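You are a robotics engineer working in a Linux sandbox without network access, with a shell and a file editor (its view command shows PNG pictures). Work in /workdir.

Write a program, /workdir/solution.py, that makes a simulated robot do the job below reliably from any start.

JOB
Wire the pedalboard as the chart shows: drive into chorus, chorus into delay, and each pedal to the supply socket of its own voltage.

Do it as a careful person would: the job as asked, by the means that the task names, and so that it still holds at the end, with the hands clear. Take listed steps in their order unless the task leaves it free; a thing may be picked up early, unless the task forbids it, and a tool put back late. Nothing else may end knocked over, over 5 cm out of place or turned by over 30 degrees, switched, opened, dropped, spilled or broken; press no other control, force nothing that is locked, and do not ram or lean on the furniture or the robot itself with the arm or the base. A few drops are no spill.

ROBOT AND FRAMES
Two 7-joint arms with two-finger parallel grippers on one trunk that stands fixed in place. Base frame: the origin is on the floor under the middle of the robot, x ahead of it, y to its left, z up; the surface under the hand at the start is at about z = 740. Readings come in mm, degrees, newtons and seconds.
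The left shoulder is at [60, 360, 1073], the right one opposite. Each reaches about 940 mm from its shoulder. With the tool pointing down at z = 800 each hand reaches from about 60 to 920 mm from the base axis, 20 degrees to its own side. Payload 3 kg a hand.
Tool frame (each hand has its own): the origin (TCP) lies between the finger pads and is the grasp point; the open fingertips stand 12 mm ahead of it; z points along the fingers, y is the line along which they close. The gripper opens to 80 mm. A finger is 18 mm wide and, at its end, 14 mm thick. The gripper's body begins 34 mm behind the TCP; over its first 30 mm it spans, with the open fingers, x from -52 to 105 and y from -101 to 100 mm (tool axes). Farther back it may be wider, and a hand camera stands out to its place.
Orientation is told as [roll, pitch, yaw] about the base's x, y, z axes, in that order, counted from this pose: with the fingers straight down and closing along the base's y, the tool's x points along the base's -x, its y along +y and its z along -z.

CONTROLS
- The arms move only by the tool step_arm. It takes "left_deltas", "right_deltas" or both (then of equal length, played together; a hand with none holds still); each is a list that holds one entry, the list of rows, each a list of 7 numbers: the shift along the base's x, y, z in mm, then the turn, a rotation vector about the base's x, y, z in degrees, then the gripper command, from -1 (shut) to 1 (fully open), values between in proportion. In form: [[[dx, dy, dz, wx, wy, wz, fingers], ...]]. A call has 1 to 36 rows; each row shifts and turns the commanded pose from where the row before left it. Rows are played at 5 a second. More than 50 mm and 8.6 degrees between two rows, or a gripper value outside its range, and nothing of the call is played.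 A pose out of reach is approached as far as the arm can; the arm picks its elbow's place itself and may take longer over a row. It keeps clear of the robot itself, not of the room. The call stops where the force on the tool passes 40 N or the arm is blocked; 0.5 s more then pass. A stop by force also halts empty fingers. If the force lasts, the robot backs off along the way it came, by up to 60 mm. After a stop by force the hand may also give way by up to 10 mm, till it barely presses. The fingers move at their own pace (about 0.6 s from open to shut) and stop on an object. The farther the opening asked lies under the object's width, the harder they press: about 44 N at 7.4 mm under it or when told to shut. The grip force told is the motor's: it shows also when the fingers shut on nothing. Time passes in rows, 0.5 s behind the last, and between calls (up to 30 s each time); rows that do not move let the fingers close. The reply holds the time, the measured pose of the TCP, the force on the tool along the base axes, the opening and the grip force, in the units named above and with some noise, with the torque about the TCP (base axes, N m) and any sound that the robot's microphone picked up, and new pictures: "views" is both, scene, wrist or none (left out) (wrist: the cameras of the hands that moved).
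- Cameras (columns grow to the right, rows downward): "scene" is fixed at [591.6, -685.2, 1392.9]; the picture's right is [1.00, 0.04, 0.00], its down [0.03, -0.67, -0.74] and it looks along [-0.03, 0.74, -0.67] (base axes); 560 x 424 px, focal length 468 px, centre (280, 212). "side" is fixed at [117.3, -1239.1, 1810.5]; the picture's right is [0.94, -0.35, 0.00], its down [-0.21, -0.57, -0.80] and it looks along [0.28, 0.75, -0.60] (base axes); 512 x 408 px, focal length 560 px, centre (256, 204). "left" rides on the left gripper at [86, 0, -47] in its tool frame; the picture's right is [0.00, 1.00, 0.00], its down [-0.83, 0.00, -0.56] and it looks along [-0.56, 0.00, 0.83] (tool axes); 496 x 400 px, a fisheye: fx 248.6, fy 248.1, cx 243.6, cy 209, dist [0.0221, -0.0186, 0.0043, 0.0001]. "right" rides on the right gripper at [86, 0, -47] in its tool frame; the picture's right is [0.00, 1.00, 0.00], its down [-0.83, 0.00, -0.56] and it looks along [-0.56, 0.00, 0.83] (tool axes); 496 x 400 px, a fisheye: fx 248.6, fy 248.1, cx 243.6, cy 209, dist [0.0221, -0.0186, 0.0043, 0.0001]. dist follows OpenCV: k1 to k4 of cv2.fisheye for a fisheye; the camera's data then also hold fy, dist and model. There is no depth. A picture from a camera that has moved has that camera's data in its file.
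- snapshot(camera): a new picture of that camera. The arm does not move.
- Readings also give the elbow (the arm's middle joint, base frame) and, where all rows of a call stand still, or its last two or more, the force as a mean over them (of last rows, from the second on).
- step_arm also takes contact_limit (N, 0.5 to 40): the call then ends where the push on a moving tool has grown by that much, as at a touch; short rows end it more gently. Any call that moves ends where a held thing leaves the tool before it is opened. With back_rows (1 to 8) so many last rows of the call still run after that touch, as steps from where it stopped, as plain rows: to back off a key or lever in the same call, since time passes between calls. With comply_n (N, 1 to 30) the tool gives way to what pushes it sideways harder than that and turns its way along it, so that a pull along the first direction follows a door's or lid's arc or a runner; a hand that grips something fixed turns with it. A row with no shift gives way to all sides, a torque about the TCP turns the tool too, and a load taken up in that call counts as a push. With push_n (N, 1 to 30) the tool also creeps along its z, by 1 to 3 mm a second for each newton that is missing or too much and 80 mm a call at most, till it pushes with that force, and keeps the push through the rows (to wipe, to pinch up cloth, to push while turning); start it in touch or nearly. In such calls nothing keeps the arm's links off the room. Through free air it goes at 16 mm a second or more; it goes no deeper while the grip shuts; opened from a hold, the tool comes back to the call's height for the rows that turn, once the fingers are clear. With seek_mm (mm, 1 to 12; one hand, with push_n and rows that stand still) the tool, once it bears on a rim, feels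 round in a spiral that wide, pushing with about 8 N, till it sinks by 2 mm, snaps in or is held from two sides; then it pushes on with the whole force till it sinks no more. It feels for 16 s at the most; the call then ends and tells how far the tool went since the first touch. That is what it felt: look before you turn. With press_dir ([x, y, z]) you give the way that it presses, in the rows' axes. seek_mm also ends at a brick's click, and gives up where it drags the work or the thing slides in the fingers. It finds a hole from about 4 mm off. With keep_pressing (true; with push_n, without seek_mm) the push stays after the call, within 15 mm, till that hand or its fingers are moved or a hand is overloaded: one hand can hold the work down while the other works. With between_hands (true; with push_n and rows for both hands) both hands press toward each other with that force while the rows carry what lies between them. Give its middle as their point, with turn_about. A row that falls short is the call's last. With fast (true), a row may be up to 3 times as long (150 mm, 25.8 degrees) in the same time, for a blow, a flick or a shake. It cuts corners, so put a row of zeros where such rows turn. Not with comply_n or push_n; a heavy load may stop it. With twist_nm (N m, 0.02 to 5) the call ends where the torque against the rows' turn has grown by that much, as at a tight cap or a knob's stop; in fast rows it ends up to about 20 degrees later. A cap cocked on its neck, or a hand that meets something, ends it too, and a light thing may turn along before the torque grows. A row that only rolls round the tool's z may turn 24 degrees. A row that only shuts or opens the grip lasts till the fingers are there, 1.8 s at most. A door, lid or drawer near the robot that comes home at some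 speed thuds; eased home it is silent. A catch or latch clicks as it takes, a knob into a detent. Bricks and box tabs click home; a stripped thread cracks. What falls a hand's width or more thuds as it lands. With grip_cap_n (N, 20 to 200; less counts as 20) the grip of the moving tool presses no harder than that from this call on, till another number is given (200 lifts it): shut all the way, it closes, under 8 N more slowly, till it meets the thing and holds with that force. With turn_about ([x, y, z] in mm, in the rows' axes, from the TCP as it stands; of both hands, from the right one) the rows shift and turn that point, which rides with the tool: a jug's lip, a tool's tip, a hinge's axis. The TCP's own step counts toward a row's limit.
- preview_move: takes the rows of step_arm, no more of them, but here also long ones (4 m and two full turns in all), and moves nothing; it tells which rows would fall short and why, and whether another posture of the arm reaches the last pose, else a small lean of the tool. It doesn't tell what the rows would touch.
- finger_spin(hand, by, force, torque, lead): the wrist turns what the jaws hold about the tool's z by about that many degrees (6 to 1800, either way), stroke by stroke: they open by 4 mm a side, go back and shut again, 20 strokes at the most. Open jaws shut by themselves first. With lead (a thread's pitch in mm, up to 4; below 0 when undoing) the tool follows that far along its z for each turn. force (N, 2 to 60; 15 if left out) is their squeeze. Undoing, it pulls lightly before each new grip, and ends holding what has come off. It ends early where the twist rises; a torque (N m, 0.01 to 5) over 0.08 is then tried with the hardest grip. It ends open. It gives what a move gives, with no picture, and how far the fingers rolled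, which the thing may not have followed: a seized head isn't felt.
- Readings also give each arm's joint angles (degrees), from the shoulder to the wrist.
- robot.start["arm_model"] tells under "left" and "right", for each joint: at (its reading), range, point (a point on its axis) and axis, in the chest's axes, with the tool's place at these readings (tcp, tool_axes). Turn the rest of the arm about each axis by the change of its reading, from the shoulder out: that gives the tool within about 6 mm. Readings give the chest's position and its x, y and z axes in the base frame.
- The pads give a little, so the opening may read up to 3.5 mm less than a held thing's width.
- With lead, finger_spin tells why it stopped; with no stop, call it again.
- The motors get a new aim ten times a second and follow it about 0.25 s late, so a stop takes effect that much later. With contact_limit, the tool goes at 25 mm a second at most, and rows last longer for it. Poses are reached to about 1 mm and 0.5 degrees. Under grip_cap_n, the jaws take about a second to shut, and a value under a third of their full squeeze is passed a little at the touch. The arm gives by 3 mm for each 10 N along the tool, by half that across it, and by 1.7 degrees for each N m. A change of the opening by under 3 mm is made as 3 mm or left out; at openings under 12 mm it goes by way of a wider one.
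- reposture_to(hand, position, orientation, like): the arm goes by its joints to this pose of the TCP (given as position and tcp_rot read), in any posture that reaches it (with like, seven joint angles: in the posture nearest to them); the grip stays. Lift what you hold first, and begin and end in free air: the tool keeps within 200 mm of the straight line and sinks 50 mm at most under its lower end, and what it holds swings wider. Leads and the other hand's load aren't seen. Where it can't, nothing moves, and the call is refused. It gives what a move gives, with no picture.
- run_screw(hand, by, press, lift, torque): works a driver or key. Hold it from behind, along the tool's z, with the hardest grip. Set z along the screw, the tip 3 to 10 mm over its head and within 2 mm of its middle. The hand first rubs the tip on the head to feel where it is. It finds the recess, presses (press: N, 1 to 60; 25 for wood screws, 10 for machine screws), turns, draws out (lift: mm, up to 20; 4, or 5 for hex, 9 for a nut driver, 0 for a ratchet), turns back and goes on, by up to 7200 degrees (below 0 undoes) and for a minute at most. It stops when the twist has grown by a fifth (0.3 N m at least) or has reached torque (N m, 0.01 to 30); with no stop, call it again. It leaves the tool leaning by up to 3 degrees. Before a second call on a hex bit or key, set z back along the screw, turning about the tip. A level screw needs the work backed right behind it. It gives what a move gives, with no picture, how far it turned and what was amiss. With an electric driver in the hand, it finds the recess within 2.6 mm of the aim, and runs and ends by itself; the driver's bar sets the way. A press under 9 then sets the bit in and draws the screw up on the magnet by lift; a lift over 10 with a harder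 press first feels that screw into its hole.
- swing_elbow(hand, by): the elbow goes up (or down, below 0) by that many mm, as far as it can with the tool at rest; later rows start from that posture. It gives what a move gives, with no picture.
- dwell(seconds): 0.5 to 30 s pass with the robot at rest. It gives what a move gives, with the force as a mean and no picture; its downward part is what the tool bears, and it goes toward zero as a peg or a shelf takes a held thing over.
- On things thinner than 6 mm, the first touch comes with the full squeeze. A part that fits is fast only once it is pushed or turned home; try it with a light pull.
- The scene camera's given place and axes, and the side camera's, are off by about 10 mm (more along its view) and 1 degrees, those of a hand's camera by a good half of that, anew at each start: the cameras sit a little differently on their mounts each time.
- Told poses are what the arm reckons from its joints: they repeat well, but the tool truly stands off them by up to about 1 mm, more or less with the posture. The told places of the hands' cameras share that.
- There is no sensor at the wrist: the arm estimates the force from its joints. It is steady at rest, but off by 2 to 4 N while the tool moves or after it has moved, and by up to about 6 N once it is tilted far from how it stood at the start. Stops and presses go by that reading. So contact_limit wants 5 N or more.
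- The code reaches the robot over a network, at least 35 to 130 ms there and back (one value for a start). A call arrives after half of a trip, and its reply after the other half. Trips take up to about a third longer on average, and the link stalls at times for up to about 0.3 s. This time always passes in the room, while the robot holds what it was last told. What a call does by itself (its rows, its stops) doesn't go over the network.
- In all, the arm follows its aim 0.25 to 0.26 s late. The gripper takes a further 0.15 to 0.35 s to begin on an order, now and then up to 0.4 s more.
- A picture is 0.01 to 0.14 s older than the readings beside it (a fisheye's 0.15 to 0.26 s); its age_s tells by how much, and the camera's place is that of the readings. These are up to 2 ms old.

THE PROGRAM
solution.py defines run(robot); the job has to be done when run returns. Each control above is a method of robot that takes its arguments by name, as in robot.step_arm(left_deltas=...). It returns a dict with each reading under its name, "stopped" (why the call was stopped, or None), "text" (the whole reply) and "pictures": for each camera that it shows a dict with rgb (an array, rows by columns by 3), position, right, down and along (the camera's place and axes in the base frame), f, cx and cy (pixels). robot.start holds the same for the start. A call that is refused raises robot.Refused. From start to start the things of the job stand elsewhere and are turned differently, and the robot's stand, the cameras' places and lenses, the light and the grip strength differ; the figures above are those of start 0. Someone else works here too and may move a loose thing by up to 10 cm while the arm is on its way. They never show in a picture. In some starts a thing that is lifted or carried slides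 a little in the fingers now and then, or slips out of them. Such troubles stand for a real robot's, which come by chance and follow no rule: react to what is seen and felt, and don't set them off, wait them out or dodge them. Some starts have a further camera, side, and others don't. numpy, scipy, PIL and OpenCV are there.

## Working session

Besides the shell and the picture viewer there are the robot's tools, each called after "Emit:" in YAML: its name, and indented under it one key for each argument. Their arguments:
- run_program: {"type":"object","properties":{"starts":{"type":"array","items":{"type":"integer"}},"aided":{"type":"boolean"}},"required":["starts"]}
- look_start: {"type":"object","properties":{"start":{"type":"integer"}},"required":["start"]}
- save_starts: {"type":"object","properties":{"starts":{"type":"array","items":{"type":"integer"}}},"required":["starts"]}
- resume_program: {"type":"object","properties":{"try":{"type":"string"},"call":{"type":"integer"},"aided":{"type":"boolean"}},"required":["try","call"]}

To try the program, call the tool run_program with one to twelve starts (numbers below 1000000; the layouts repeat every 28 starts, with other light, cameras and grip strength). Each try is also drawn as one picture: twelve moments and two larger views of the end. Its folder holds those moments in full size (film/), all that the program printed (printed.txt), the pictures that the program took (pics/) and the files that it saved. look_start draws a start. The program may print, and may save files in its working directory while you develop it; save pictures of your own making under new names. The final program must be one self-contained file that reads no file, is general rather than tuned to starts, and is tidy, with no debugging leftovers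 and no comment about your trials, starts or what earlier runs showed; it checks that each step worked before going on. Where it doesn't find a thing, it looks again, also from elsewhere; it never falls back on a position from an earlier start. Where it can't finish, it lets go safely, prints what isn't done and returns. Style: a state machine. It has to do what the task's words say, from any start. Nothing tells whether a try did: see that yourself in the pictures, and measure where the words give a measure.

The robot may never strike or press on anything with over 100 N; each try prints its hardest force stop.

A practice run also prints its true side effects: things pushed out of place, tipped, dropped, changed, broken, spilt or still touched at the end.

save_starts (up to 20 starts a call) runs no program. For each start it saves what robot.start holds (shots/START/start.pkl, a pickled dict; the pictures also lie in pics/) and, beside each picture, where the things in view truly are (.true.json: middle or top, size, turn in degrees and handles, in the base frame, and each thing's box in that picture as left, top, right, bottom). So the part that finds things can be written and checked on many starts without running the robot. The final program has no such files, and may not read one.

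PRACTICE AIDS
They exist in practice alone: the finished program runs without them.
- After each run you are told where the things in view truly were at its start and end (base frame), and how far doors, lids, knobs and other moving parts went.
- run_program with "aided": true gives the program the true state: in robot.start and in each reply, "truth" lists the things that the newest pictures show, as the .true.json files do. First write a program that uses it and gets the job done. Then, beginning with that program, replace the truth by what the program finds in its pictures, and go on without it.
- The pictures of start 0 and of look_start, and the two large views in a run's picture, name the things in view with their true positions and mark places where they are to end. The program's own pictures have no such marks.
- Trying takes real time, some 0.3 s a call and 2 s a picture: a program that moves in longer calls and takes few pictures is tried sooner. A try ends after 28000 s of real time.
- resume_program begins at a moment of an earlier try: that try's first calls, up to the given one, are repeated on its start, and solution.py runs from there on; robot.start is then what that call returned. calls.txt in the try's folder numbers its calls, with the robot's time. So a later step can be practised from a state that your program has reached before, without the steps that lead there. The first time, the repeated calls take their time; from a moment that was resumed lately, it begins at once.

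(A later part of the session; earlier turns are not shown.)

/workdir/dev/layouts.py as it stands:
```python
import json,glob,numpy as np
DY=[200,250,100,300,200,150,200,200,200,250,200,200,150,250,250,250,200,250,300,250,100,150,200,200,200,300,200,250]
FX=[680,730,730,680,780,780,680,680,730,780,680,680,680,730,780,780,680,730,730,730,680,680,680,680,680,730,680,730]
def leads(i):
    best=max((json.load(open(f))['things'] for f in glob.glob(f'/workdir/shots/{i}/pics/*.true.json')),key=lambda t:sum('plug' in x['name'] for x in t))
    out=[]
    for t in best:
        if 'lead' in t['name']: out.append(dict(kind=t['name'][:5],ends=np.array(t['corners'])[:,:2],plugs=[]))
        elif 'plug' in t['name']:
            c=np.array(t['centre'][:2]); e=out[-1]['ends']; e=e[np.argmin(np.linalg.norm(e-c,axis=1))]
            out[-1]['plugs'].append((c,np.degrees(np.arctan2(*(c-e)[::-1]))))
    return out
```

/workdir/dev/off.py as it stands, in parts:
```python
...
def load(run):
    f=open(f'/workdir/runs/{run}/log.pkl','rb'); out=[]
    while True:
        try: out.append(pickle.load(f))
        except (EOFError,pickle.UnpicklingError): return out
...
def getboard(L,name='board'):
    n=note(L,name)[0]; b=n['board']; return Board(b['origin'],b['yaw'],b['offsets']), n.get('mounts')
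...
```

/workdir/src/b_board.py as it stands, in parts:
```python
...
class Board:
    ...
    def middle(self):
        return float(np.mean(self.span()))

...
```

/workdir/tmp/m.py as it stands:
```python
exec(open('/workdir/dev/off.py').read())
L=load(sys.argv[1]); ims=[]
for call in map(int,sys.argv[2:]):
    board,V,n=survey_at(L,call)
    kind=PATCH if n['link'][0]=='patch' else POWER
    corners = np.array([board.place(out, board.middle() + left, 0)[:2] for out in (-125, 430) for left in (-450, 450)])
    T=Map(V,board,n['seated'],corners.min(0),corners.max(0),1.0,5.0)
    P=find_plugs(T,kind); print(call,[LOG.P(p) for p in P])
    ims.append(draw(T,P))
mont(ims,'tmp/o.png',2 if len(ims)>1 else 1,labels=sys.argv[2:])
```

View /workdir/start0/pics/000_scene.png

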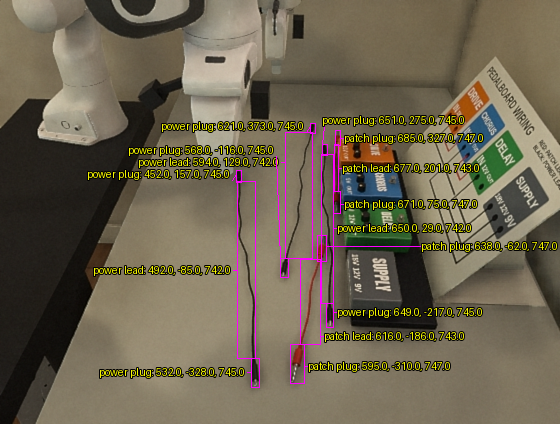

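```bash
cd /workdir && cat > tmp/h1.py <<'E'
exec(open('dev/layouts.py').read())
for i in range(28):
    mid=DY[i]-188.5; s=f'{i:2d} fx{FX[i]} mid{mid:5.0f} '
    for l in leads(i):
        s+=' | '+l['kind'][:2]+' '+' '.join('%3.0f,%4.0f@%4.0f'%(FX[i]-c[0],c[1]-mid,h) for c,h in l['plugs'])
    print(s)
E
python3 tmp/h1.py; cat tmp/mont.py; cat runs/017_start21/log.txt | head -120
```

```text
 0 fx680 mid   12  | pa  -5, 316@  86   9,  64@ -94 | pa  42, -74@  81  85,-322@ -99 | po 228, 146@  99 148,-340@ -79 | po  59, 362@  82 112,-128@ -95 | po  29, 264@  90  31,-228@ -90
 1 fx730 mid   62  | pa  50, 326@  84  72,  76@ -94 | pa   9, -42@  79  52,-292@ -99 | po 225, 198@  96 188,-292@ -85 | po 127, 294@  90 124,-198@ -90 | po  89, 310@  90  92,-180@ -93
 2 fx730 mid  -88  | pa -21, 304@  77  22,  58@ -99 | pa  43, -66@  88  51,-318@ -92 | po 203, 320@  93 197,-172@ -90 | po  82, 314@  87  24,-162@ -95 | po  19, 130@  70 126,-346@-101
 3 fx680 mid  112  | pa -12, 324@  73  41,  78@ -96 | pa  31,  -4@  86  11,-252@ -79 | po 107, 380@  98  34,-106@ -85 | po 148, 346@  90 129,-146@ -87 | po  35, 184@ 101  80,-304@ -90
 4 fx780 mid   12  | pa  59, 318@  97  30,  66@ -83 | pa  24,-110@ 101 -11,-360@ -83 | po 188, 318@  90 182,-172@ -90 | po 124, 168@  87 140,-324@ -93 | po 129, 268@ 103 107,-206@-115
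 5 fx780 mid  -38  | pa   0, 334@  86  13,  82@ -92 | pa 206, -68@ 142  49,-260@ -59 | po 180, 280@  82 240,-208@ -98 | po  76, 172@  95 -16,-308@ -76 | po  35, 354@  90  13,-136@ -87
 6 fx680 mid   12  | pa -15, 356@  73  58, 116@-107 | pa  44, -22@  94  27,-274@ -86 | po  89, 374@  76 186,-100@ -84 | po 186, 238@  93 173,-254@ -87 | po 159, 336@  93  87,-146@ -82
 7 fx680 mid   12  | pa  30, 212@  96   7, -38@ -84 | pa  55, -26@ 101  11,-274@ -81 | po 218, 194@  93 195,-298@ -87 | po  87, 332@  85 140,-156@ -93 | po  94, 188@  82 134,-296@ -99
 8 fx730 mid   12  | pa  22, 338@  79  74,  92@-103 | pa  18,  34@  79  56,-214@ -99 | po 169, 260@  87 183,-232@ -93 | po  99, 356@  98  17,-130@ -79 | po 143, 326@  93 105,-164@ -85
 9 fx780 mid   62  | pa  13, 314@  88  22,  62@ -92 | pa  16,-108@  83  57,-358@ -97 | po  81, 364@  99  71,-126@ -82 | po 225, 196@ 101 126,-286@ -79 | po 107, 262@  79  71,-214@-101
10 fx680 mid   12  | pa  -6, 356@  84  24, 106@ -97 | pa  21,   6@  86  43,-246@ -96 | po 212, 122@ 109  73,-348@ -76 | po 198, 208@ 101 134,-280@ -85 | po  94, 186@  87 173,-298@-101
11 fx680 mid   12  | pa  58, 338@  97  30,  88@ -83 | pa  55, -76@  84  74,-326@ -94 | po 127, 304@  77 230,-176@-101 | po  10, 210@  87  31,-280@ -93 | po 105, 224@  84 168,-262@ -98
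12 fx680 mid  -38  | pa -31, 380@  79  20, 132@-101 | pa  21,-108@  96  -3,-358@ -84 | po 163, 234@  79 255,-248@-101 | po 141, 120@  93 109,-370@ -87 | po 110, 272@  93  84,-218@ -87
13 fx730 mid   62  | pa  19, 296@  81  59,  46@ -99 | pa  32,-134@ 105 -63,-366@ -61 | po 185, 194@  90 192,-298@ -90 | po 115, 322@  79 210,-160@-107 | po  23, 130@  81 104,-354@ -99
14 fx780 mid   62  | pa -43, 362@  71  27, 120@-105 | pa  53,  16@  99  11,-232@ -81 | po 183, 262@  85 233,-226@ -96 | po 148, 156@  90 146,-336@ -90 | po 106, 160@  90 113,-332@ -93
15 fx780 mid   62  | pa  23, 342@  94  12,  90@ -90 | pa  60,-108@ 103   8,-354@ -79 | po 239, 150@  87 139,-326@ -74 | po 144, 246@  87 188,-240@-104 | po -25, 342@  85 103,-132@-104
16 fx680 mid   12  | pa  -4, 356@  75  58, 112@ -99 | pa  27, -60@  84  50,-310@ -94 | po 107, 360@  85 188,-124@-107 | po 215, 200@  96 127,-280@ -79 | po   6, 198@  87  -5,-294@ -82
17 fx730 mid   62  | pa  23, 286@  82  59,  38@ -98 | pa  35, -60@  88  44,-312@ -92 | po 219, 194@  96 178,-296@ -85 | po  63, 324@  82 133,-162@ -98 | po  27, 202@  73  77,-284@ -90
18 fx730 mid  112  | pa  44, 366@  97  57, 116@-101 | pa  40, -84@ 105 -30,-326@ -71 | po 159, 262@  76 160,-218@-101 | po 142, 192@  87 194,-294@ -99 | po   4, 320@  90
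19 fx730 mid   62  | pa  12, 348@  83  43,  98@ -97 | pa  15, -66@  81  57,-314@ -99 | po 161, 268@  81 221,-220@ -96 | po 125, 186@  87 153,-306@ -93 | po  81, 318@  90  80,-174@ -90
20 fx680 mid  -88  | pa  38, 338@  88  46,  86@ -92 | pa  58, -92@  94  43,-344@ -86 | po 216, 280@  90 199,-210@ -87 | po 176, 170@  82 126,-314@ -81 | po 107, 316@ 101  18,-168@ -79
21 fx680 mid  -38  | pa  77, 336@ 105  32,  88@ -83 | pa  48, -92@  92  37,-344@ -86 | po  75, 130@  81 156,-354@-101 | po 189, 228@ 101 272,-220@-143 | po  -9, 272@  85  26,-218@ -90
22 fx680 mid   12  | pa -18, 374@  84   8, 122@ -97 | pa  48,-124@ 107 -25,-366@ -73 | po 176, 144@  90 168,-348@ -90 | po  71, 318@  85 117,-172@ -95 | po  18, 166@  76  43,-320@ -84
23 fx680 mid   12  | pa  66, 356@  99  23, 108@ -79 | pa  20,-112@  96 -28,-358@ -73 | po 148, 348@  84 202,-140@ -95 | po   5, 310@  85 120,-164@ -87 | po  94, 248@  90  33,-234@ -85
24 fx680 mid   12  | pa  38, 258@  94  20,   8@ -88 | pa  71,   2@  97  35,-248@ -83 | po 199, 198@  90 220,-294@ -93 | po  67, 136@ 109   2,-348@ -90 | po   5, 350@  93 126, -78@-151
25 fx730 mid  112  | pa  10, 362@  77  68, 116@-103 | pa  35, -56@  92 -12,-300@ -75 | po 176, 252@  90 169,-240@ -90 | po  18, 270@  90  40,-216@-107 | po 117, 242@  90 116,-248@ -90
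26 fx680 mid   12  | pa -27, 354@  69  65, 120@-111 | pa  57, -44@  92  53,-296@ -90 | po 179, 190@  84 217,-300@ -93 | po 123, 236@  85 168,-252@ -93 | po  92, 220@  90  96,-270@ -93
27 fx730 mid   62  | pa  63, 280@  90  65,  28@ -90 | pa  25, -68@  96  13,-320@ -88 | po 153, 368@  85 206,-120@ -95 | po 137, 150@  93 102,-340@ -87 | po  11, 336@  90  11,-156@ -90
import sys,cv2,numpy as np
def mont(files,out,cols=3,scale=1,labels=None):
    ims=[cv2.imread(f) if isinstance(f,str) else f for f in files]
    ims=[cv2.resize(i,None,fx=scale,fy=scale,interpolation=cv2.INTER_CUBIC) if scale!=1 else i.copy() for i in ims]
    h=max(i.shape[0] for i in ims);w=max(i.shape[1] for i in ims)
    rows=(len(ims)+cols-1)//cols
    M=np.zeros((rows*h,cols*w,3),np.uint8)
    for k,i in enumerate(ims):
        if labels: cv2.putText(i,str(labels[k]),(5,18),0,0.55,(0,255,255),2)
        M[k//cols*h:k//cols*h+i.shape[0],k%cols*w:k%cols*w+i.shape[1]]=i
    cv2.imwrite(out,M)
if __name__=='__main__':
    mont(sys.argv[4:],sys.argv[1],int(sys.argv[2]),float(sys.argv[3]),[f.split('/')[-1][:-4] for f in sys.argv[4:]])
 37   35   63 survey link=patch n=4 plugs=(606,288@105:1.00 648,60@-82:0.97 632,-141@91:0.97 643,-372@-87:0.96) costs=() exp=None
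 39   40   66 PLAN hand=left plug=606,288@105:1.00 g=(-2.5 0 0) yaw=105.2 to=(drive 2) cost=1.3
 41   44   71 close found=(605,288@105:0.97)
 44   50   75 grip short=0.0 crowded=False dz=0.2
 48   59   97 held guess=([-3.3 -0.   6.3] 0) measured=([-2.6  0.   5.9] 0.5) fit=-28.3
 50   67  111 seek off=[ 1.5 -0.6  0.2  0.2  0.7  0.2] snap=True w=12.6
 58   76  125 survey link=patch n=3 plugs=(441,76@-162:0.99) costs=(-28.0 29.4 48.4) exp=[433.6  79.6]
 60   80  129 PLAN hand=left plug=441,76@-162:0.99 g=(-2.5 0 0) yaw=-162.0 to=(chorus 0) cost=2.4
 62   86  135 close found=(443,75@-162:0.97)
 65   91  138 grip short=0.0 crowded=False dz=-0.1
 68   99  159 held guess=([-3.3 -0.   5.9] 0) measured=([-3.   0.   5.8] 0.6) fit=-35.3
 70  107  175 seek off=[ 1.5 -0.4 -0.3  0.2  0.6 -0.1] snap=True w=12.6
 78  116  188 repost hand=left joints=(28.5 15.1 -24.5 115.1 7.6 69.3 -0.2)
 79  116  189    -> joints=(10.3 13.8 -5.4 115.2 3.1 69.1 3.1) off=[ 0.2 -0.  -0.  -0.2  0.2 -0.1] t=117.6
 79  116  190 survey link=patch n=2 plugs=(632,-140@91:0.97 643,-372@-87:0.96) costs=() exp=[433.6  79.6]
 81  120  193 PLAN hand=right plug=643,-372@-87:0.96 g=(-2.5 0 0) yaw=-87.0 to=(delay 0) cost=0.8
 83  125  198 close found=(641,-372@-88:0.93)
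 86  130  201 grip short=0.0 crowded=False dz=0.2
 90  140  218 held guess=([-2.1 -0.   6.1] 0) measured=([-1.5  0.   5.3] -3.4) fit=-28.9
 92  150  238 seek off=[ 1.   0.1  0.1 -0.3  2.9  0.5] snap=True w=12.6
100  159  252 survey link=patch n=1 plugs=(438,-35@173:0.98) costs=(-8.5 45.0) exp=[433.4 -13.4]
102  163  257 PLAN hand=right plug=438,-35@173:0.98 g=(-2.5 0 0) yaw=173.5 to=(chorus 2) cost=4.4
104  169  263 close found=(439,-35@173:0.94)
107  175  268 grip short=0.0 crowded=False dz=0.5
110  183  288 held guess=([-2.4  0.   6.5] 0) measured=([-0.7 -0.   5.7] -0.9) fit=-32.6
112  191  303 seek off=[ 0.   0.4  0.2 -0.5  0.7 -0.3] snap=True w=12.6
120  200  319 repost hand=right joints=(23.4 14.8 -26.9 116.0 5.8 69.0 -6.7)
121  200  320    -> joints=(2.4 13.2 -4.9 116.1 0.2 68.8 -2.5) off=[ 0.3 -0.   0.2 -0.1  0.1  0. ] t=201.6
121  200  321 survey link=power n=12 plugs=(524,-391@-101:0.97 655,-255@-87:0.96 504,-483@-179:0.95 575,-483@-3:0.95 602,93@77:0.95 490,190@85:0.92 406,-259@-140:0.91 690,233@78:0.89 600,86@-96:0.80 688,225@-96:0.77 490,184@-81:0.76 413,-252@45:0.74) costs=() exp=[433.4 -13.4]
123  205  325 PLAN hand=left plug=490,190@85:0.92 g=(-2.5 0 0) yaw=85.0 to=(drive 1) cost=3.1
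125  209  330 close found=(490,190@84:0.98)
128  215  334 grip short=0.0 crowded=False dz=0.0
133  234  364 seek off=[ 1.6 -0.6 -0.4  0.1  1.1  0.1] snap=True w=9.5
141  243  380 survey link=power n=10 plugs=(500,-255@-91:0.92) costs=(-25.2 9.8 18.0) exp=[ 394.7 -202.2]
143  248  383 PLAN hand=right plug=500,-255@-91:0.92 g=(-2.5 0 0) yaw=-90.6 to=(supply 0) cost=1.9
145  252  388 close found=(500,-255@-92:0.95 500,-250@91:0.76)
148  258  392 grip short=0.0 crowded=False dz=0.2
152  270  411 seek off=[ 0.9  0.1 -0.6 -0.1  0.9  0.2] snap=True w=9.9
160  279  425 survey link=power n=10 plugs=(524,-391@-100:0.98 655,-256@-88:0.97 575,-483@-3:0.95 601,94@79:0.94 505,-483@-179:0.93 690,233@76:0.91 600,86@-98:0.81 689,229@-98:0.76 554,-102@-73:0.70 553,-90@90:0.70) costs=() exp=[ 394.7 -202.2]
162  283  429 PLAN hand=right plug=575,-483@-3:0.95 g=(-2.5 0 0) yaw=-2.7 to=(chorus 1) cost=1.0
164  286  433 close found=(575,-484@-9:0.81 567,-484@177:0.70)
168  291  441 grip short=15.8 crowded=True dz=15.2
168  291  441 TROUBLE what=the fingers came down on something beside the plug
175  298  452 survey link=power n=10 plugs=(655,-255@-88:0.97 524,-390@-100:0.96 602,94@78:0.95 575,-483@-3:0.93 505,-484@-178:0.92 690,232@79:0.88 600,86@-99:0.82 688,225@-96:0.74 555,-102@-72:0.71) costs=() exp=[ 394.7 -202.2]
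177  303  458 PLAN hand=right plug=505,-484@-178:0.92 g=(-2.5 0 0) yaw=182.4 to=(chorus 1) cost=1.8
179  310  464 close found=()
179  310  464 TROUBLE what=the plug isn't where it was seen
185  318  478 survey link=power n=11 plugs=(524,-391@-100:0.98 575,-483@-2:0.96 655,-256@-87:0.96 601,94@79:0.94 505,-484@-178:0.93 690,233@76:0.90 601,90@-104:0.81 656,-249@78:0.77 688,225@-111:0.75) costs=() exp=[ 394.7 -202.2]
187  324  483 PLAN hand=right plug=524,-391@-100:0.98 g=(-2.5 0 0) yaw=-99.8 to=(supply 2) cost=1.7
189  328  487 close found=(523,-391@-101:0.98)
192  334  490 grip short=0.0 crowded=False dz=-0.5
197  353  522 seek off=[ 1.5  0.2 -0.6  0.   1.  -0.1] snap=True w=9.5
205  362  536 survey link=power n=8 plugs=(431,60@65:0.93) costs=(-2.2 34.2 42.7) exp=[320.6  59.3]
207  366  539 PLAN hand=right plug=431,60@65:0.93 g=(-2.5 0 0) yaw=64.8 to=(chorus 1) cost=2.5
209  370  543 close found=(431,60@66:0.96)
212  376  547 grip short=0.0 crowded=False dz=0.3
216  387  566 seek off=[ 0.9  0.2  0.  -0.7  1.1 -0.2] snap=True w=9.9
224  396  579 survey link=power n=7 plugs=(574,-484@-3:0.95 505,-483@-179:0.94 656,-254@-86:0.90 690,232@79:0.85 689,226@-95:0.77) costs=() exp=[320.6  59.3]
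226  400  583 PLAN hand=right plug=574,-484@-3:0.95 g=(-2.5 0 0) yaw=-2.6 to=(supply 1) cost=1.0
228  402  586 close found=(575,-484@-8:0.83 567,-484@178:0.71)
232  408  592 grip short=15.9 crowded=True dz=15.4
232  408  592 TROUBLE what=the fingers came down on something beside the plug
239  415  603 survey link=power n=6 plugs=(505,-483@-178:0.96 574,-484@-3:0.95 655,-255@-86:0.94 690,232@76:0.87 688,225@-97:0.75) costs=() exp=[320.6  59.3]
241  419  606 PLAN hand=right plug=505,-483@-178:0.96 g=(-2.5 0 0) yaw=182.3 to=(supply 1) cost=1.8
243  425  612 close found=()
243  425  612 TROUBLE what=the plug isn't where it was seen
249  434  622 repost hand=right joints=(21.9 14.4 -25.4 116.2 5.4 68.9 -6.5)
250  434  623    -> joints=(2.8 13.1 -5.3 116.2 0.4 68.7 -2.8) off=[-0.2 -0.5  0.1 -0.1  0.   0. ] t=435.5
250  434  623 survey link=power n=7 plugs=(575,-484@-3:0.96 504,-484@-177:0.95 655,-255@-85:0.92 690,233@80:0.90 689,225@-95:0.77) costs=() exp=[320.6  59.3]
252  439  626 PLAN hand=right plug=575,-484@-3:0.96 g=(-2.5 0 0) yaw=-3.4 to=(supply 1) cost=13.0
254  442  630 close found=(575,-484@-9:0.81 568,-484@177:0.69)
258  447  637 grip short=15.7 crowded=True dz=15.3
258  447  637 TROUBLE what=the fingers came down on something beside the plug
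265  454  649 repost hand=left joints=(46.7 25.3 -24.0 101.1 18.5 73.4 14.5)
266  454  650    -> joints=(22.3 23.7 4.3 100.7 6.4 71.9 23.5) off=[ 0.7  0.2  0.4  0.  -0.1  0. ] t=455.9
266  454  651 survey link=power n=7 plugs=(575,-484@-3:0.95 656,-255@-86:0.95 505,-483@-178:0.93 690,234@80:0.89 689,225@-95:0.79) costs=() exp=[320.6  59.3]
268  460  654 PLAN hand=right plug=505,-483@-178:0.93 g=(-2.5 0 0) yaw=182.1 to=(supply 1) cost=13.8
270  466  659 close found=()
270  466  659 TROUBLE what=the plug isn't where it was seen
276  475  669 survey link=power n=6 plugs=(574,-483@-2:0.96 655,-255@-86:0.95 505,-483@-178:0.95 690,233@77:0.89 689,227@-87:0.75) costs=() exp=[320.6  59.3]
278  478  672 PLAN hand=right plug=574,-483@-2:0.96 g=(-2.5 0 0) yaw=-2.4 to=(supply 1) cost=25.0
280  481  675 close found=(575,-484@-8:0.81 567,-484@177:0.71)
284  486  681 grip short=15.8 crowded=True dz=15.3
284  486  681 TROUBLE what=the fingers came down on something beside the plug
291  493  692 survey link=power n=6 plugs=(575,-484@-2:0.96 504,-484@-178:0.96 655,-254@-87:0.95 690,233@80:0.90 689,227@-90:0.75) costs=() exp=[320.6  59.3]
293  497  696 PLAN hand=right plug=504,-484@-178:0.96 g=(-2.5 0 0) yaw=182.5 to=(supply 1) cost=25.8
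295  504  701 close found=()
295  504  701 TROUBLE what=the plug isn't where it was seen
301  512  712 repost hand=right joints=(28.2 15.2 -32.1 116.2 7.3 69.1 -8.3)
302  512  713    -> joints=(2.6 13.0 -5.1 116.4 0.1 68.5 -2.5) off=[-0.7 -0.3 -0.1 -0.3 -0.1  0. ] t=514.1
302  512  714 survey link=power n=7 plugs=(575,-483@-2:0.96 505,-483@-178:0.93 690,233@77:0.92 655,-254@-86:0.92 688,226@-96:0.78) costs=() exp=[320.6  59.3]
304  518  717 PLAN hand=right plug=575,-483@-2:0.96 g=(13 0 0) yaw=-2.4 to=[ 541.5 -378.1  752.     0.     0.    -2.4] cost=26.1
306  520  720 close found=(576,-484@-5:0.80 563,-485@-174:0.76)
310  526  727 grip short=10.8 crowded=True dz=10.2
310  526  727 TROUBLE what=the fingers came down on something beside the plug
317  533  738 survey link=power n=6 plugs=(505,-483@-179:0.96 656,-254@-86:0.93 576,-484@-3:0.93 690,233@78:0.88 688,226@-97:0.77) costs=() exp=[320.6  59.3]
319  537  741 PLAN hand=right plug=505,-483@-179:0.96 g=(13 0 0) yaw=181.5 to=[ 475.5 -377.8  752.     0.     0.   181.5] cost=26.9
321  544  749 close found=()
321  544  749 TROUBLE what=the plug isn't where it was seen
327  552  764 survey link=power n=6 plugs=(655,-255@-87:0.95 576,-484@-3:0.94 503,-484@-177:0.94 690,234@77:0.91 689,227@-87:0.75) costs=() exp=[320.6  59.3]
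329  556  767 PLAN hand=left plug=690,234@77:0.91 g=(13 0 30) yaw=76.8 to=[532.8 295.1 754.9   0.   30.   76.8] cost=31.2
331  559  772 close found=(689,234@82:0.93)
334  564  777 grip short=0.0 crowded=False dz=-0.1
348  584  812 survey link=power n=7 plugs=(531,284@69:0.96 647,-175@-71:0.96 505,-483@-178:0.95 575,-484@-3:0.95) costs=() exp=[532.8 295.1]
350  586  814 PLAN hand=right plug=531,284@69:0.96 g=(-2.5 0 -10) yaw=69.3 to=(supply 1) cost=4.4
352  590  818 close found=(531,288@71:0.97)
355  595  823 grip short=0.0 crowded=False dz=0.1
360  621  875 seek off=[ 0.3  0.3 -5.  -0.6  1.1 -0.6] snap=False w=9.9
362  623  879 push off=[ 0.7  0.4 -4.8 -0.7  1.7 -0.6] snap=False w=9.9
365  642  917 seek off=[ 0.6  0.2 -5.1 -0.2  1.2 -1. ] snap=False w=9.9
367  644  921 push off=[ 1.   0.3 -5.1 -0.4  2.2 -1.1] snap=False w=9.9
368  647  926 TROUBLE what=the power plug didn't go home
379  661  949 survey link=power n=6 plugs=(505,-483@-178:0.97 575,-484@-3:0.96 387,-53@58:0.85 527,-238@11:0.84 524,-239@-156:0.70) costs=() exp=[ 526.3 -237.5]
381  665  952 PLAN hand=right plug=527,-238@11:0.84 g=(-2.5 0 0) yaw=11.2 to=(supply 1) cost=5.2
383  667  956 close found=(527,-237@12:0.93 522,-238@-169:0.81)
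386  673  959 grip short=0.0 crowded=False dz=0.0
391  692  994 seek off=[ 0.6 -0.1 -0.9 -0.1  1.2  0.1] snap=True w=9.5
399  700 1009 survey link=power n=9 plugs=(321,26@99:0.80) costs=(10.5 38.8 45.0) exp=[320.7  90.3]
401  705 1012 PLAN hand=right plug=321,26@99:0.80 g=(-2.5 0 0) yaw=98.5 to=(delay 1) cost=9.6
403  709 1017 close found=(321,23@97:0.97)
```

```bash
cd /workdir && for s in 7 14; do echo == $s; head -40 runs/017_start$s/log.txt | cut -c1-220; done
```

```text
== 7
 37   39   72 survey link=patch n=4 plugs=(628,-24@100:0.99 653,216@94:0.93 669,-252@-81:0.93 672,-17@-89:0.90) costs=() exp=None
 39   43   76 PLAN hand=right plug=669,-252@-81:0.93 g=(13 0 15) yaw=-81.0 to=[ 532.4 -341.9  753.9    0.    15.   -81. ] cost=31.7
 41   47   80 close found=(668,-253@-80:0.98)
 44   52   85 grip short=0.0 crowded=False dz=0.1
 57   72  121 survey link=patch n=4 plugs=(584,-114@57:0.99 528,-332@-85:0.98 653,215@94:0.94 672,-16@-89:0.91) costs=() exp=[ 532.4 -341.9]
 59   75  125 PLAN hand=left plug=584,-114@57:0.99 g=(-2.5 -12 -10) yaw=45.2 to=(drive 2) cost=8.6
 61   79  129 close found=(583,-114@54:0.95 580,-118@-126:0.78)
 64   84  135 grip short=0.0 crowded=True dz=0.4
 68   94  156 held guess=([-1.  -0.  11.3] -10) measured=([-16.6  -0.   14.5] -11.8) fit=-14.7
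 70  103  177 seek off=[12.8  0.5 -0.   0.7  2.3  0.1] snap=True w=12.7
 78  112  191 survey link=patch n=3 plugs=(486,49@-123:1.00) costs=(-20.4 8.8 30.3) exp=[434.  127.7]
 80  116  195 PLAN hand=left plug=486,49@-123:1.00 g=(-2.5 0 0) yaw=-122.6 to=(chorus 0) cost=3.5
 82  121  201 close found=(487,50@-123:0.97)
 85  127  208 grip short=0.0 crowded=True dz=-0.2
 88  134  222 held guess=([-1.8 -0.   8.9] 0) measured=([-0.2 -0.   7.2] 0.4) fit=-34.8
 90  142  234 seek off=[0.7 0.7 1.  0.8 1.1 0.2] snap=True w=12.7
 98  151  249 survey link=patch n=2 plugs=(653,215@94:0.93 672,-16@-88:0.90) costs=() exp=[434.  127.7]
104  158  263 survey link=patch n=2 plugs=(653,215@94:0.93 672,-16@-88:0.90) costs=() exp=[434.  127.7]
110  167  277 survey link=patch n=3 plugs=(652,212@96:0.99 672,-20@-87:0.89) costs=() exp=[434.  127.7]
110  167  278 TROUBLE what=no patch lead is to be had
116  175  291 survey link=patch n=2 plugs=(653,215@94:0.94 673,-16@-88:0.90) costs=() exp=[434.  127.7]
122  182  305 survey link=patch n=2 plugs=(653,215@94:0.94 673,-16@-88:0.90) costs=() exp=[434.  127.7]
128  190  320 survey link=patch n=2 plugs=(653,211@96:0.99 672,-19@-86:0.90) costs=() exp=[434.  127.7]
128  190  320 TROUBLE what=no patch lead is to be had
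134  198  334 survey link=patch n=2 plugs=(653,216@95:0.93 672,-16@-89:0.89) costs=() exp=[434.  127.7]
140  205  349 survey link=patch n=2 plugs=(653,216@95:0.93 672,-16@-89:0.89) costs=() exp=[434.  127.7]
146  215  365 survey link=patch n=2 plugs=(653,211@96:0.98 672,-21@-88:0.91) costs=() exp=[434.  127.7]
146  215  366 TROUBLE what=no patch lead is to be had
152  223  378 survey link=patch n=2 plugs=(653,216@95:0.92 673,-17@-88:0.90) costs=() exp=[434.  127.7]
158  231  391 survey link=patch n=2 plugs=(653,216@95:0.92 673,-17@-88:0.90) costs=() exp=[434.  127.7]
164  240  406 survey link=patch n=2 plugs=(653,211@96:0.99 673,-20@-87:0.90) costs=() exp=[434.  127.7]
164  240  406 TROUBLE what=no patch lead is to be had
170  248  418 survey link=patch n=2 plugs=(653,216@95:0.91 672,-17@-88:0.88) costs=() exp=[434.  127.7]
176  255  430 survey link=patch n=2 plugs=(653,216@95:0.91 672,-17@-88:0.88) costs=() exp=[434.  127.7]
182  264  446 survey link=patch n=2 plugs=(652,211@95:0.98 672,-18@-87:0.92) costs=() exp=[434.  127.7]
182  264  447 TROUBLE what=no patch lead is to be had
188  272  459 survey link=patch n=2 plugs=(653,216@95:0.92 673,-17@-88:0.89) costs=() exp=[434.  127.7]
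194  279  472 survey link=patch n=2 plugs=(653,216@95:0.92 673,-17@-88:0.89) costs=() exp=[434.  127.7]
200  288  486 survey link=patch n=2 plugs=(652,212@95:0.99 672,-20@-86:0.90) costs=() exp=[434.  127.7]
200  288  487 TROUBLE what=no patch lead is to be had
== 14
 37   35   68 survey link=patch n=4 plugs=(755,192@-104:0.97 727,67@102:0.96 820,416@70:0.93 768,-160@-81:0.91) costs=() exp=None
 39   39   72 PLAN hand=left plug=820,416@70:0.93 g=(-2.5 -12 0) yaw=57.9 to=(drive 2) cost=3.3
 41   42   77 close found=(819,415@71:0.97)
 44   48   81 grip short=0.0 crowded=False dz=0.3
 48   58   99 held guess=([-3.1  0.   6.3] 0) measured=([-3.   0.   5.9] 1.9) fit=-27.5
 50   66  116 seek off=[ 2.2 -0.4  0.7  0.3  1.2  0. ] snap=True w=12.8
 58   75  133 survey link=patch n=3 plugs=(534,214@-179:1.00) costs=(-26.5 30.1 48.9) exp=[532.6 178.6]
 60   79  137 PLAN hand=left plug=534,214@-179:1.00 g=(-2.5 0 0) yaw=-178.8 to=(chorus 0) cost=2.4
 62   85  143 close found=(537,213@-179:0.97)
 65   90  147 grip short=0.0 crowded=False dz=-0.9
 68   99  165 held guess=([-2.2 -0.   5.1] 0) measured=([-0.8  0.   4. ] -0.7) fit=-36.4
 70  111  192 seek off=[ 1.6 -0.3  0.1  0.3  3.4  0.2] snap=True w=12.8
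 78  120  207 survey link=patch n=2 plugs=(728,67@102:0.96 767,-160@-81:0.92) costs=() exp=[532.6 178.6]
 84  126  218 repost hand=left joints=(11.2 18.2 -22.5 111.8 1.9 75.9 -12.5)
 85  126  220    -> joints=(-7.6 16.9 -2.5 111.8 -3.7 75.8 -8.3) off=[ 0.4  0.4  0.2  0.1 -0.2  0. ] t=127.7
 85  126  221 survey link=patch n=2 plugs=(728,67@102:0.96 768,-160@-81:0.92) costs=() exp=[532.6 178.6]
 91  136  237 survey link=patch n=2 plugs=(727,67@99:1.00 768,-163@-79:0.96) costs=() exp=[532.6 178.6]
 91  136  238 TROUBLE what=no patch lead is to be had
 97  144  249 survey link=patch n=2 plugs=(728,66@101:0.96 768,-162@-80:0.91) costs=() exp=[532.6 178.6]
103  150  262 survey link=patch n=2 plugs=(728,66@101:0.96 768,-162@-79:0.91) costs=() exp=[532.6 178.6]
109  158  276 survey link=patch n=2 plugs=(727,67@99:1.00 768,-163@-80:0.96) costs=() exp=[532.6 178.6]
109  158  276 TROUBLE what=no patch lead is to be had
115  166  288 survey link=patch n=2 plugs=(728,67@101:0.97 768,-160@-81:0.92) costs=() exp=[532.6 178.6]
121  172  302 survey link=patch n=2 plugs=(728,67@101:0.97 768,-160@-80:0.92) costs=() exp=[532.6 178.6]
127  180  319 survey link=patch n=2 plugs=(728,67@100:1.00 768,-163@-80:0.95) costs=() exp=[532.6 178.6]
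127  180  319 TROUBLE what=no patch lead is to be had
133  188  333 survey link=patch n=2 plugs=(728,67@101:0.97 768,-160@-81:0.89) costs=() exp=[532.6 178.6]
139  195  347 survey link=patch n=2 plugs=(728,67@101:0.97 768,-159@-80:0.88) costs=() exp=[532.6 178.6]
145  204  364 survey link=patch n=2 plugs=(726,67@100:1.00 768,-163@-82:0.96) costs=() exp=[532.6 178.6]
147  209  369 PLAN hand=right plug=768,-163@-82:0.96 g=(36 -25 30) yaw=-107.0 to=[ 578.5 -232.7  754.9    0.    30.  -107. ] cost=47.7
149  214  374 close found=(766,-161@-80:0.85)
149  214  374 TROUBLE what=the plug lies too near the board for this grasp
155  221  386 survey link=patch n=2 plugs=(728,67@101:0.98 768,-160@-80:0.91) costs=() exp=[532.6 178.6]
161  228  397 survey link=patch n=2 plugs=(728,67@101:0.98 768,-160@-80:0.91) costs=() exp=[532.6 178.6]
167  235  410 survey link=patch n=2 plugs=(727,67@100:1.00 768,-163@-82:0.97) costs=() exp=[532.6 178.6]
167  235  411 TROUBLE what=no patch lead is to be had
173  243  422 survey link=patch n=2 plugs=(728,67@102:0.97 768,-160@-80:0.92) costs=() exp=[532.6 178.6]
179  250  434 survey link=patch n=2 plugs=(728,67@102:0.97 768,-160@-80:0.91) costs=() exp=[532.6 178.6]
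185  257  447 survey link=patch n=2 plugs=(727,67@99:1.00 768,-163@-82:0.96) costs=() exp=[532.6 178.6]
185  257  448 TROUBLE what=no patch lead is to be had
```

```bash
cd /workdir && cat tmp/a5.py; grep -n "STOP\|TROUBLE" runs/017_start2/log.txt | head -8 | cut -c1-260; python3 - <<'E'
exec(open('dev/off.py').read())
for run in ('017_start2','017_start21','017_start0','017_start4'):
    L=load(run); b,_=getboard(L)
    M=[e for e in L if e['kind']=='move']
    ey=np.array([e['reading']['left_elbow'][1] for e in M]); ry=np.array([e['reading']['right_elbow'][1] for e in M])
    print(run,'mid',b.origin[1]+b.middle(),'left elbow y',np.percentile(ey,[0,50,90,100]),'right',np.percentile(ry,[0,10,50,100]))
L=load('017_start2')
M=[e for e in L if e['kind']=='move']
k=[i for i,e in enumerate(M) if e['stopped'] and not e['options']][0]
for e in M[k-14:k+3]:
    r=e['reading']; print(e['call'],e['tag'],r['left_position'],r['left_tcp_rot'],r['left_joint angles'],r['left_elbow'],str(e['stopped'])[:30])
print(pickle.load(open('shots/0/start.pkl','rb'))['arm_model']['left']['range'])
E
```

```text
exec(open('/workdir/dev/off.py').read())
def tr(run,hand,a,b):
  L=load(run)
  for e in L:
    if e['kind']=='move' and a<=e['call']<=b and hand in e['paths']:
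        r=e['reading']; q=np.array(r[hand+'_joint angles'])
        print(e['call'],e['tag'],np.round(r[hand+'_position']),np.round(r[hand+'_tcp_rot']),np.round(q),np.round(r[hand+'_elbow']))
tr('017_start2','left',175,217); tr('017_start2','right',181,197)
for run in sorted(glob.glob('runs/017*')):
    L=load(run[5:]); b,_=getboard(L); R=[e['reading'] for e in L if e['kind']=='move']
    print(run,b.origin[1]+b.middle(),[ (np.array([r[h+'_elbow'] for r in R]).min(0),np.array([r[h+'_elbow'] for r in R]).max(0), max(abs(r[h+'_joint angles'][2]) for r in R)) for h in HANDS])
L=load('017_start2')
for v in views(L,['insert']):
    tr=min([t for t in v.e['truth'] if t['name']=='patch plug'],key=lambda t:np.linalg.norm(np.array(t['centre'])-v.tcp)); print(v.e['call'],tr['tilt'],v.e['pose'][4])
22:109  167  270 TROUBLE what=the plug sits badly in the fingers
51:209  360  557 TROUBLE what=the fingers came down on something beside the plug
53:217  372  572 STOP tag=survey why=stopped in row 11 (left hand): the arm was blocked; the commanded pose is now the measured one
54:217  372  572 TROUBLE what=stopped in row 11 (left hand): the arm was blocked; the commanded pose is now the measured one
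56:224  382  586 STOP tag=survey why=stopped in row 11 (left hand): the arm was blocked; the commanded pose is now the measured one
57:224  382  586 TROUBLE what=stopped in row 11 (left hand): the arm was blocked; the commanded pose is now the measured one
59:231  392  601 STOP tag=survey why=stopped in row 11 (left hand): the arm was blocked; the commanded pose is now the measured one
60:231  392  601 TROUBLE what=stopped in row 11 (left hand): the arm was blocked; the commanded pose is now the measured one
017_start2 mid -88.81014993580553 left elbow y [184.  326.9 416.8 434. ] right [-424.1 -396.1 -334.1 -140.9]
017_start21 mid -37.87712457773428 left elbow y [197.  385.1 435.2 465. ] right [-411.  -392.7 -346.  -112. ]
017_start0 mid 12.477821604668833 left elbow y [118.9 334.  382.1 411.2] right [-415.9 -400.  -354.  -114.1]
017_start4 mid 11.81313965555313 left elbow y [141.  365.  435.9 463.9] right [-421.  -369.8 -312.1 -244. ]
192 insert [399.9, 366.1, 1079.1] [0.1, 0.2, -0.1] [12.6, -39.1, -12.3, 152.8, -8.5, 66.0, 6.4] [-70.0, 407.0, 1369.0] stopped in row 4 (right hand):
193 release [399.9, 366.1, 1079.1] [0.1, 0.2, -0.1] [12.6, -39.1, -12.3, 152.8, -8.5, 66.0, 6.4] [-70.0, 407.0, 1369.0] None
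194 release [399.9, 366.1, 1079.1] [0.1, 0.2, -0.1] [12.6, -39.1, -12.3, 152.8, -8.5, 66.0, 6.4] [-70.0, 407.0, 1369.0] None
195 survey [630.9, 256.0, 957.9] [0.0, 18.3, -0.1] [18.1, 23.0, -9.8, 102.0, 6.7, 73.6, 5.5] [253.0, 311.9, 1332.0] None
198 survey [631.3, 26.1, 958.0] [0.0, 18.2, -0.1] [29.6, 36.5, -2.2, 80.2, 9.7, 79.8, 24.3] [283.0, 237.1, 1277.9] None
202 survey [400.5, 366.6, 1079.0] [0.0, 0.2, -0.1] [15.5, -39.3, -15.0, 152.7, -10.3, 66.2, 7.9] [-68.0, 417.9, 1368.2] None
204 approach [400.3, 366.1, 1078.8] [0.1, 0.3, -0.1] [15.5, -39.3, -14.9, 152.7, -10.3, 66.3, 8.0] [-67.9, 416.8, 1368.3] None
206 grip [400.3, 366.2, 1078.7] [0.1, 0.3, -0.1] [15.5, -39.3, -14.9, 152.7, -10.3, 66.3, 8.0] [-67.9, 416.8, 1368.3] None
207 grip [400.2, 366.3, 1078.7] [0.1, 0.3, -0.1] [15.5, -39.3, -14.9, 152.7, -10.3, 66.3, 8.0] [-67.9, 416.8, 1368.3] None
208 grip [400.3, 366.2, 1078.6] [0.1, 0.3, -0.1] [15.5, -39.3, -14.9, 152.7, -10.3, 66.3, 8.0] [-67.9, 416.8, 1368.3] stopped in row 3 (right hand):
209 grip [400.3, 366.2, 1078.7] [0.1, 0.3, -0.1] [15.5, -39.3, -14.9, 152.7, -10.3, 66.3, 8.0] [-67.9, 416.8, 1368.3] None
210 recover [400.3, 366.2, 1078.6] [0.1, 0.3, -0.1] [15.5, -39.3, -14.9, 152.7, -10.3, 66.3, 8.0] [-67.9, 416.8, 1368.3] None
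211 survey [630.8, 255.8, 957.1] [0.1, 18.4, -0.1] [20.8, 23.4, -12.8, 101.8, 7.8, 73.9, 4.7] [253.0, 306.1, 1330.9] None
214 survey [631.6, 26.5, 957.4] [0.1, 18.4, -0.1] [31.1, 36.7, -4.4, 80.0, 11.0, 80.2, 23.7] [281.2, 233.9, 1276.9] None
217 survey [401.1, 364.0, 1076.4] [-0.3, 0.1, -0.1] [18.8, -39.8, -17.9, 152.9, -12.1, 66.0, 9.8] [-66.0, 430.0, 1366.1] stopped in row 11 (left hand):
218 survey [631.1, 256.2, 958.7] [0.1, 18.2, 0.2] [24.3, 23.5, -16.8, 101.9, 9.4, 73.9, 3.8] [251.0, 300.1, 1331.0] None
221 survey [631.8, 26.8, 958.3] [0.1, 18.2, 0.2] [35.4, 36.8, -10.2, 80.1, 14.2, 80.4, 22.1] [276.2, 224.0, 1276.8] None
[[-164.0, 164.0], [-99.0, 99.0], [-164.0, 164.0], [6.0, 174.0], [-164.0, 164.0], [-33.0, 179.0], [-209.0, 119.0]]
```

```bash
cd /workdir && python3 tmp/m.py 017_start21 121 224 && ls runs/017_start2 runs/017_start2/film | head -30
```

```text
121 ['524,-391@-101:0.97', '655,-255@-87:0.96', '504,-483@-179:0.95', '575,-483@-3:0.95', '602,93@77:0.95', '490,190@85:0.92', '406,-259@-140:0.91', '690,233@78:0.89', '600,86@-96:0.80', '688,225@-96:0.77', '490,184@-81:0.76', '413,-252@45:0.74']
224 ['574,-484@-3:0.95', '505,-483@-179:0.94', '656,-254@-86:0.90', '690,232@79:0.85', '689,226@-95:0.77', '542,-7@55:0.62', '543,-16@-125:0.58']
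runs/017_start2:
calls.txt
film
film.png
log.pkl
log.txt
pics
printed.txt
solution.py

runs/017_start2/film:
00_0s.png
01_25s.png
02_51s.png
03_73s.png
04_96s.png
05_123s.png
06_167s.png
07_211s.png
08_266s.png
09_335s.png
10_417s.png
11_491s.png
```

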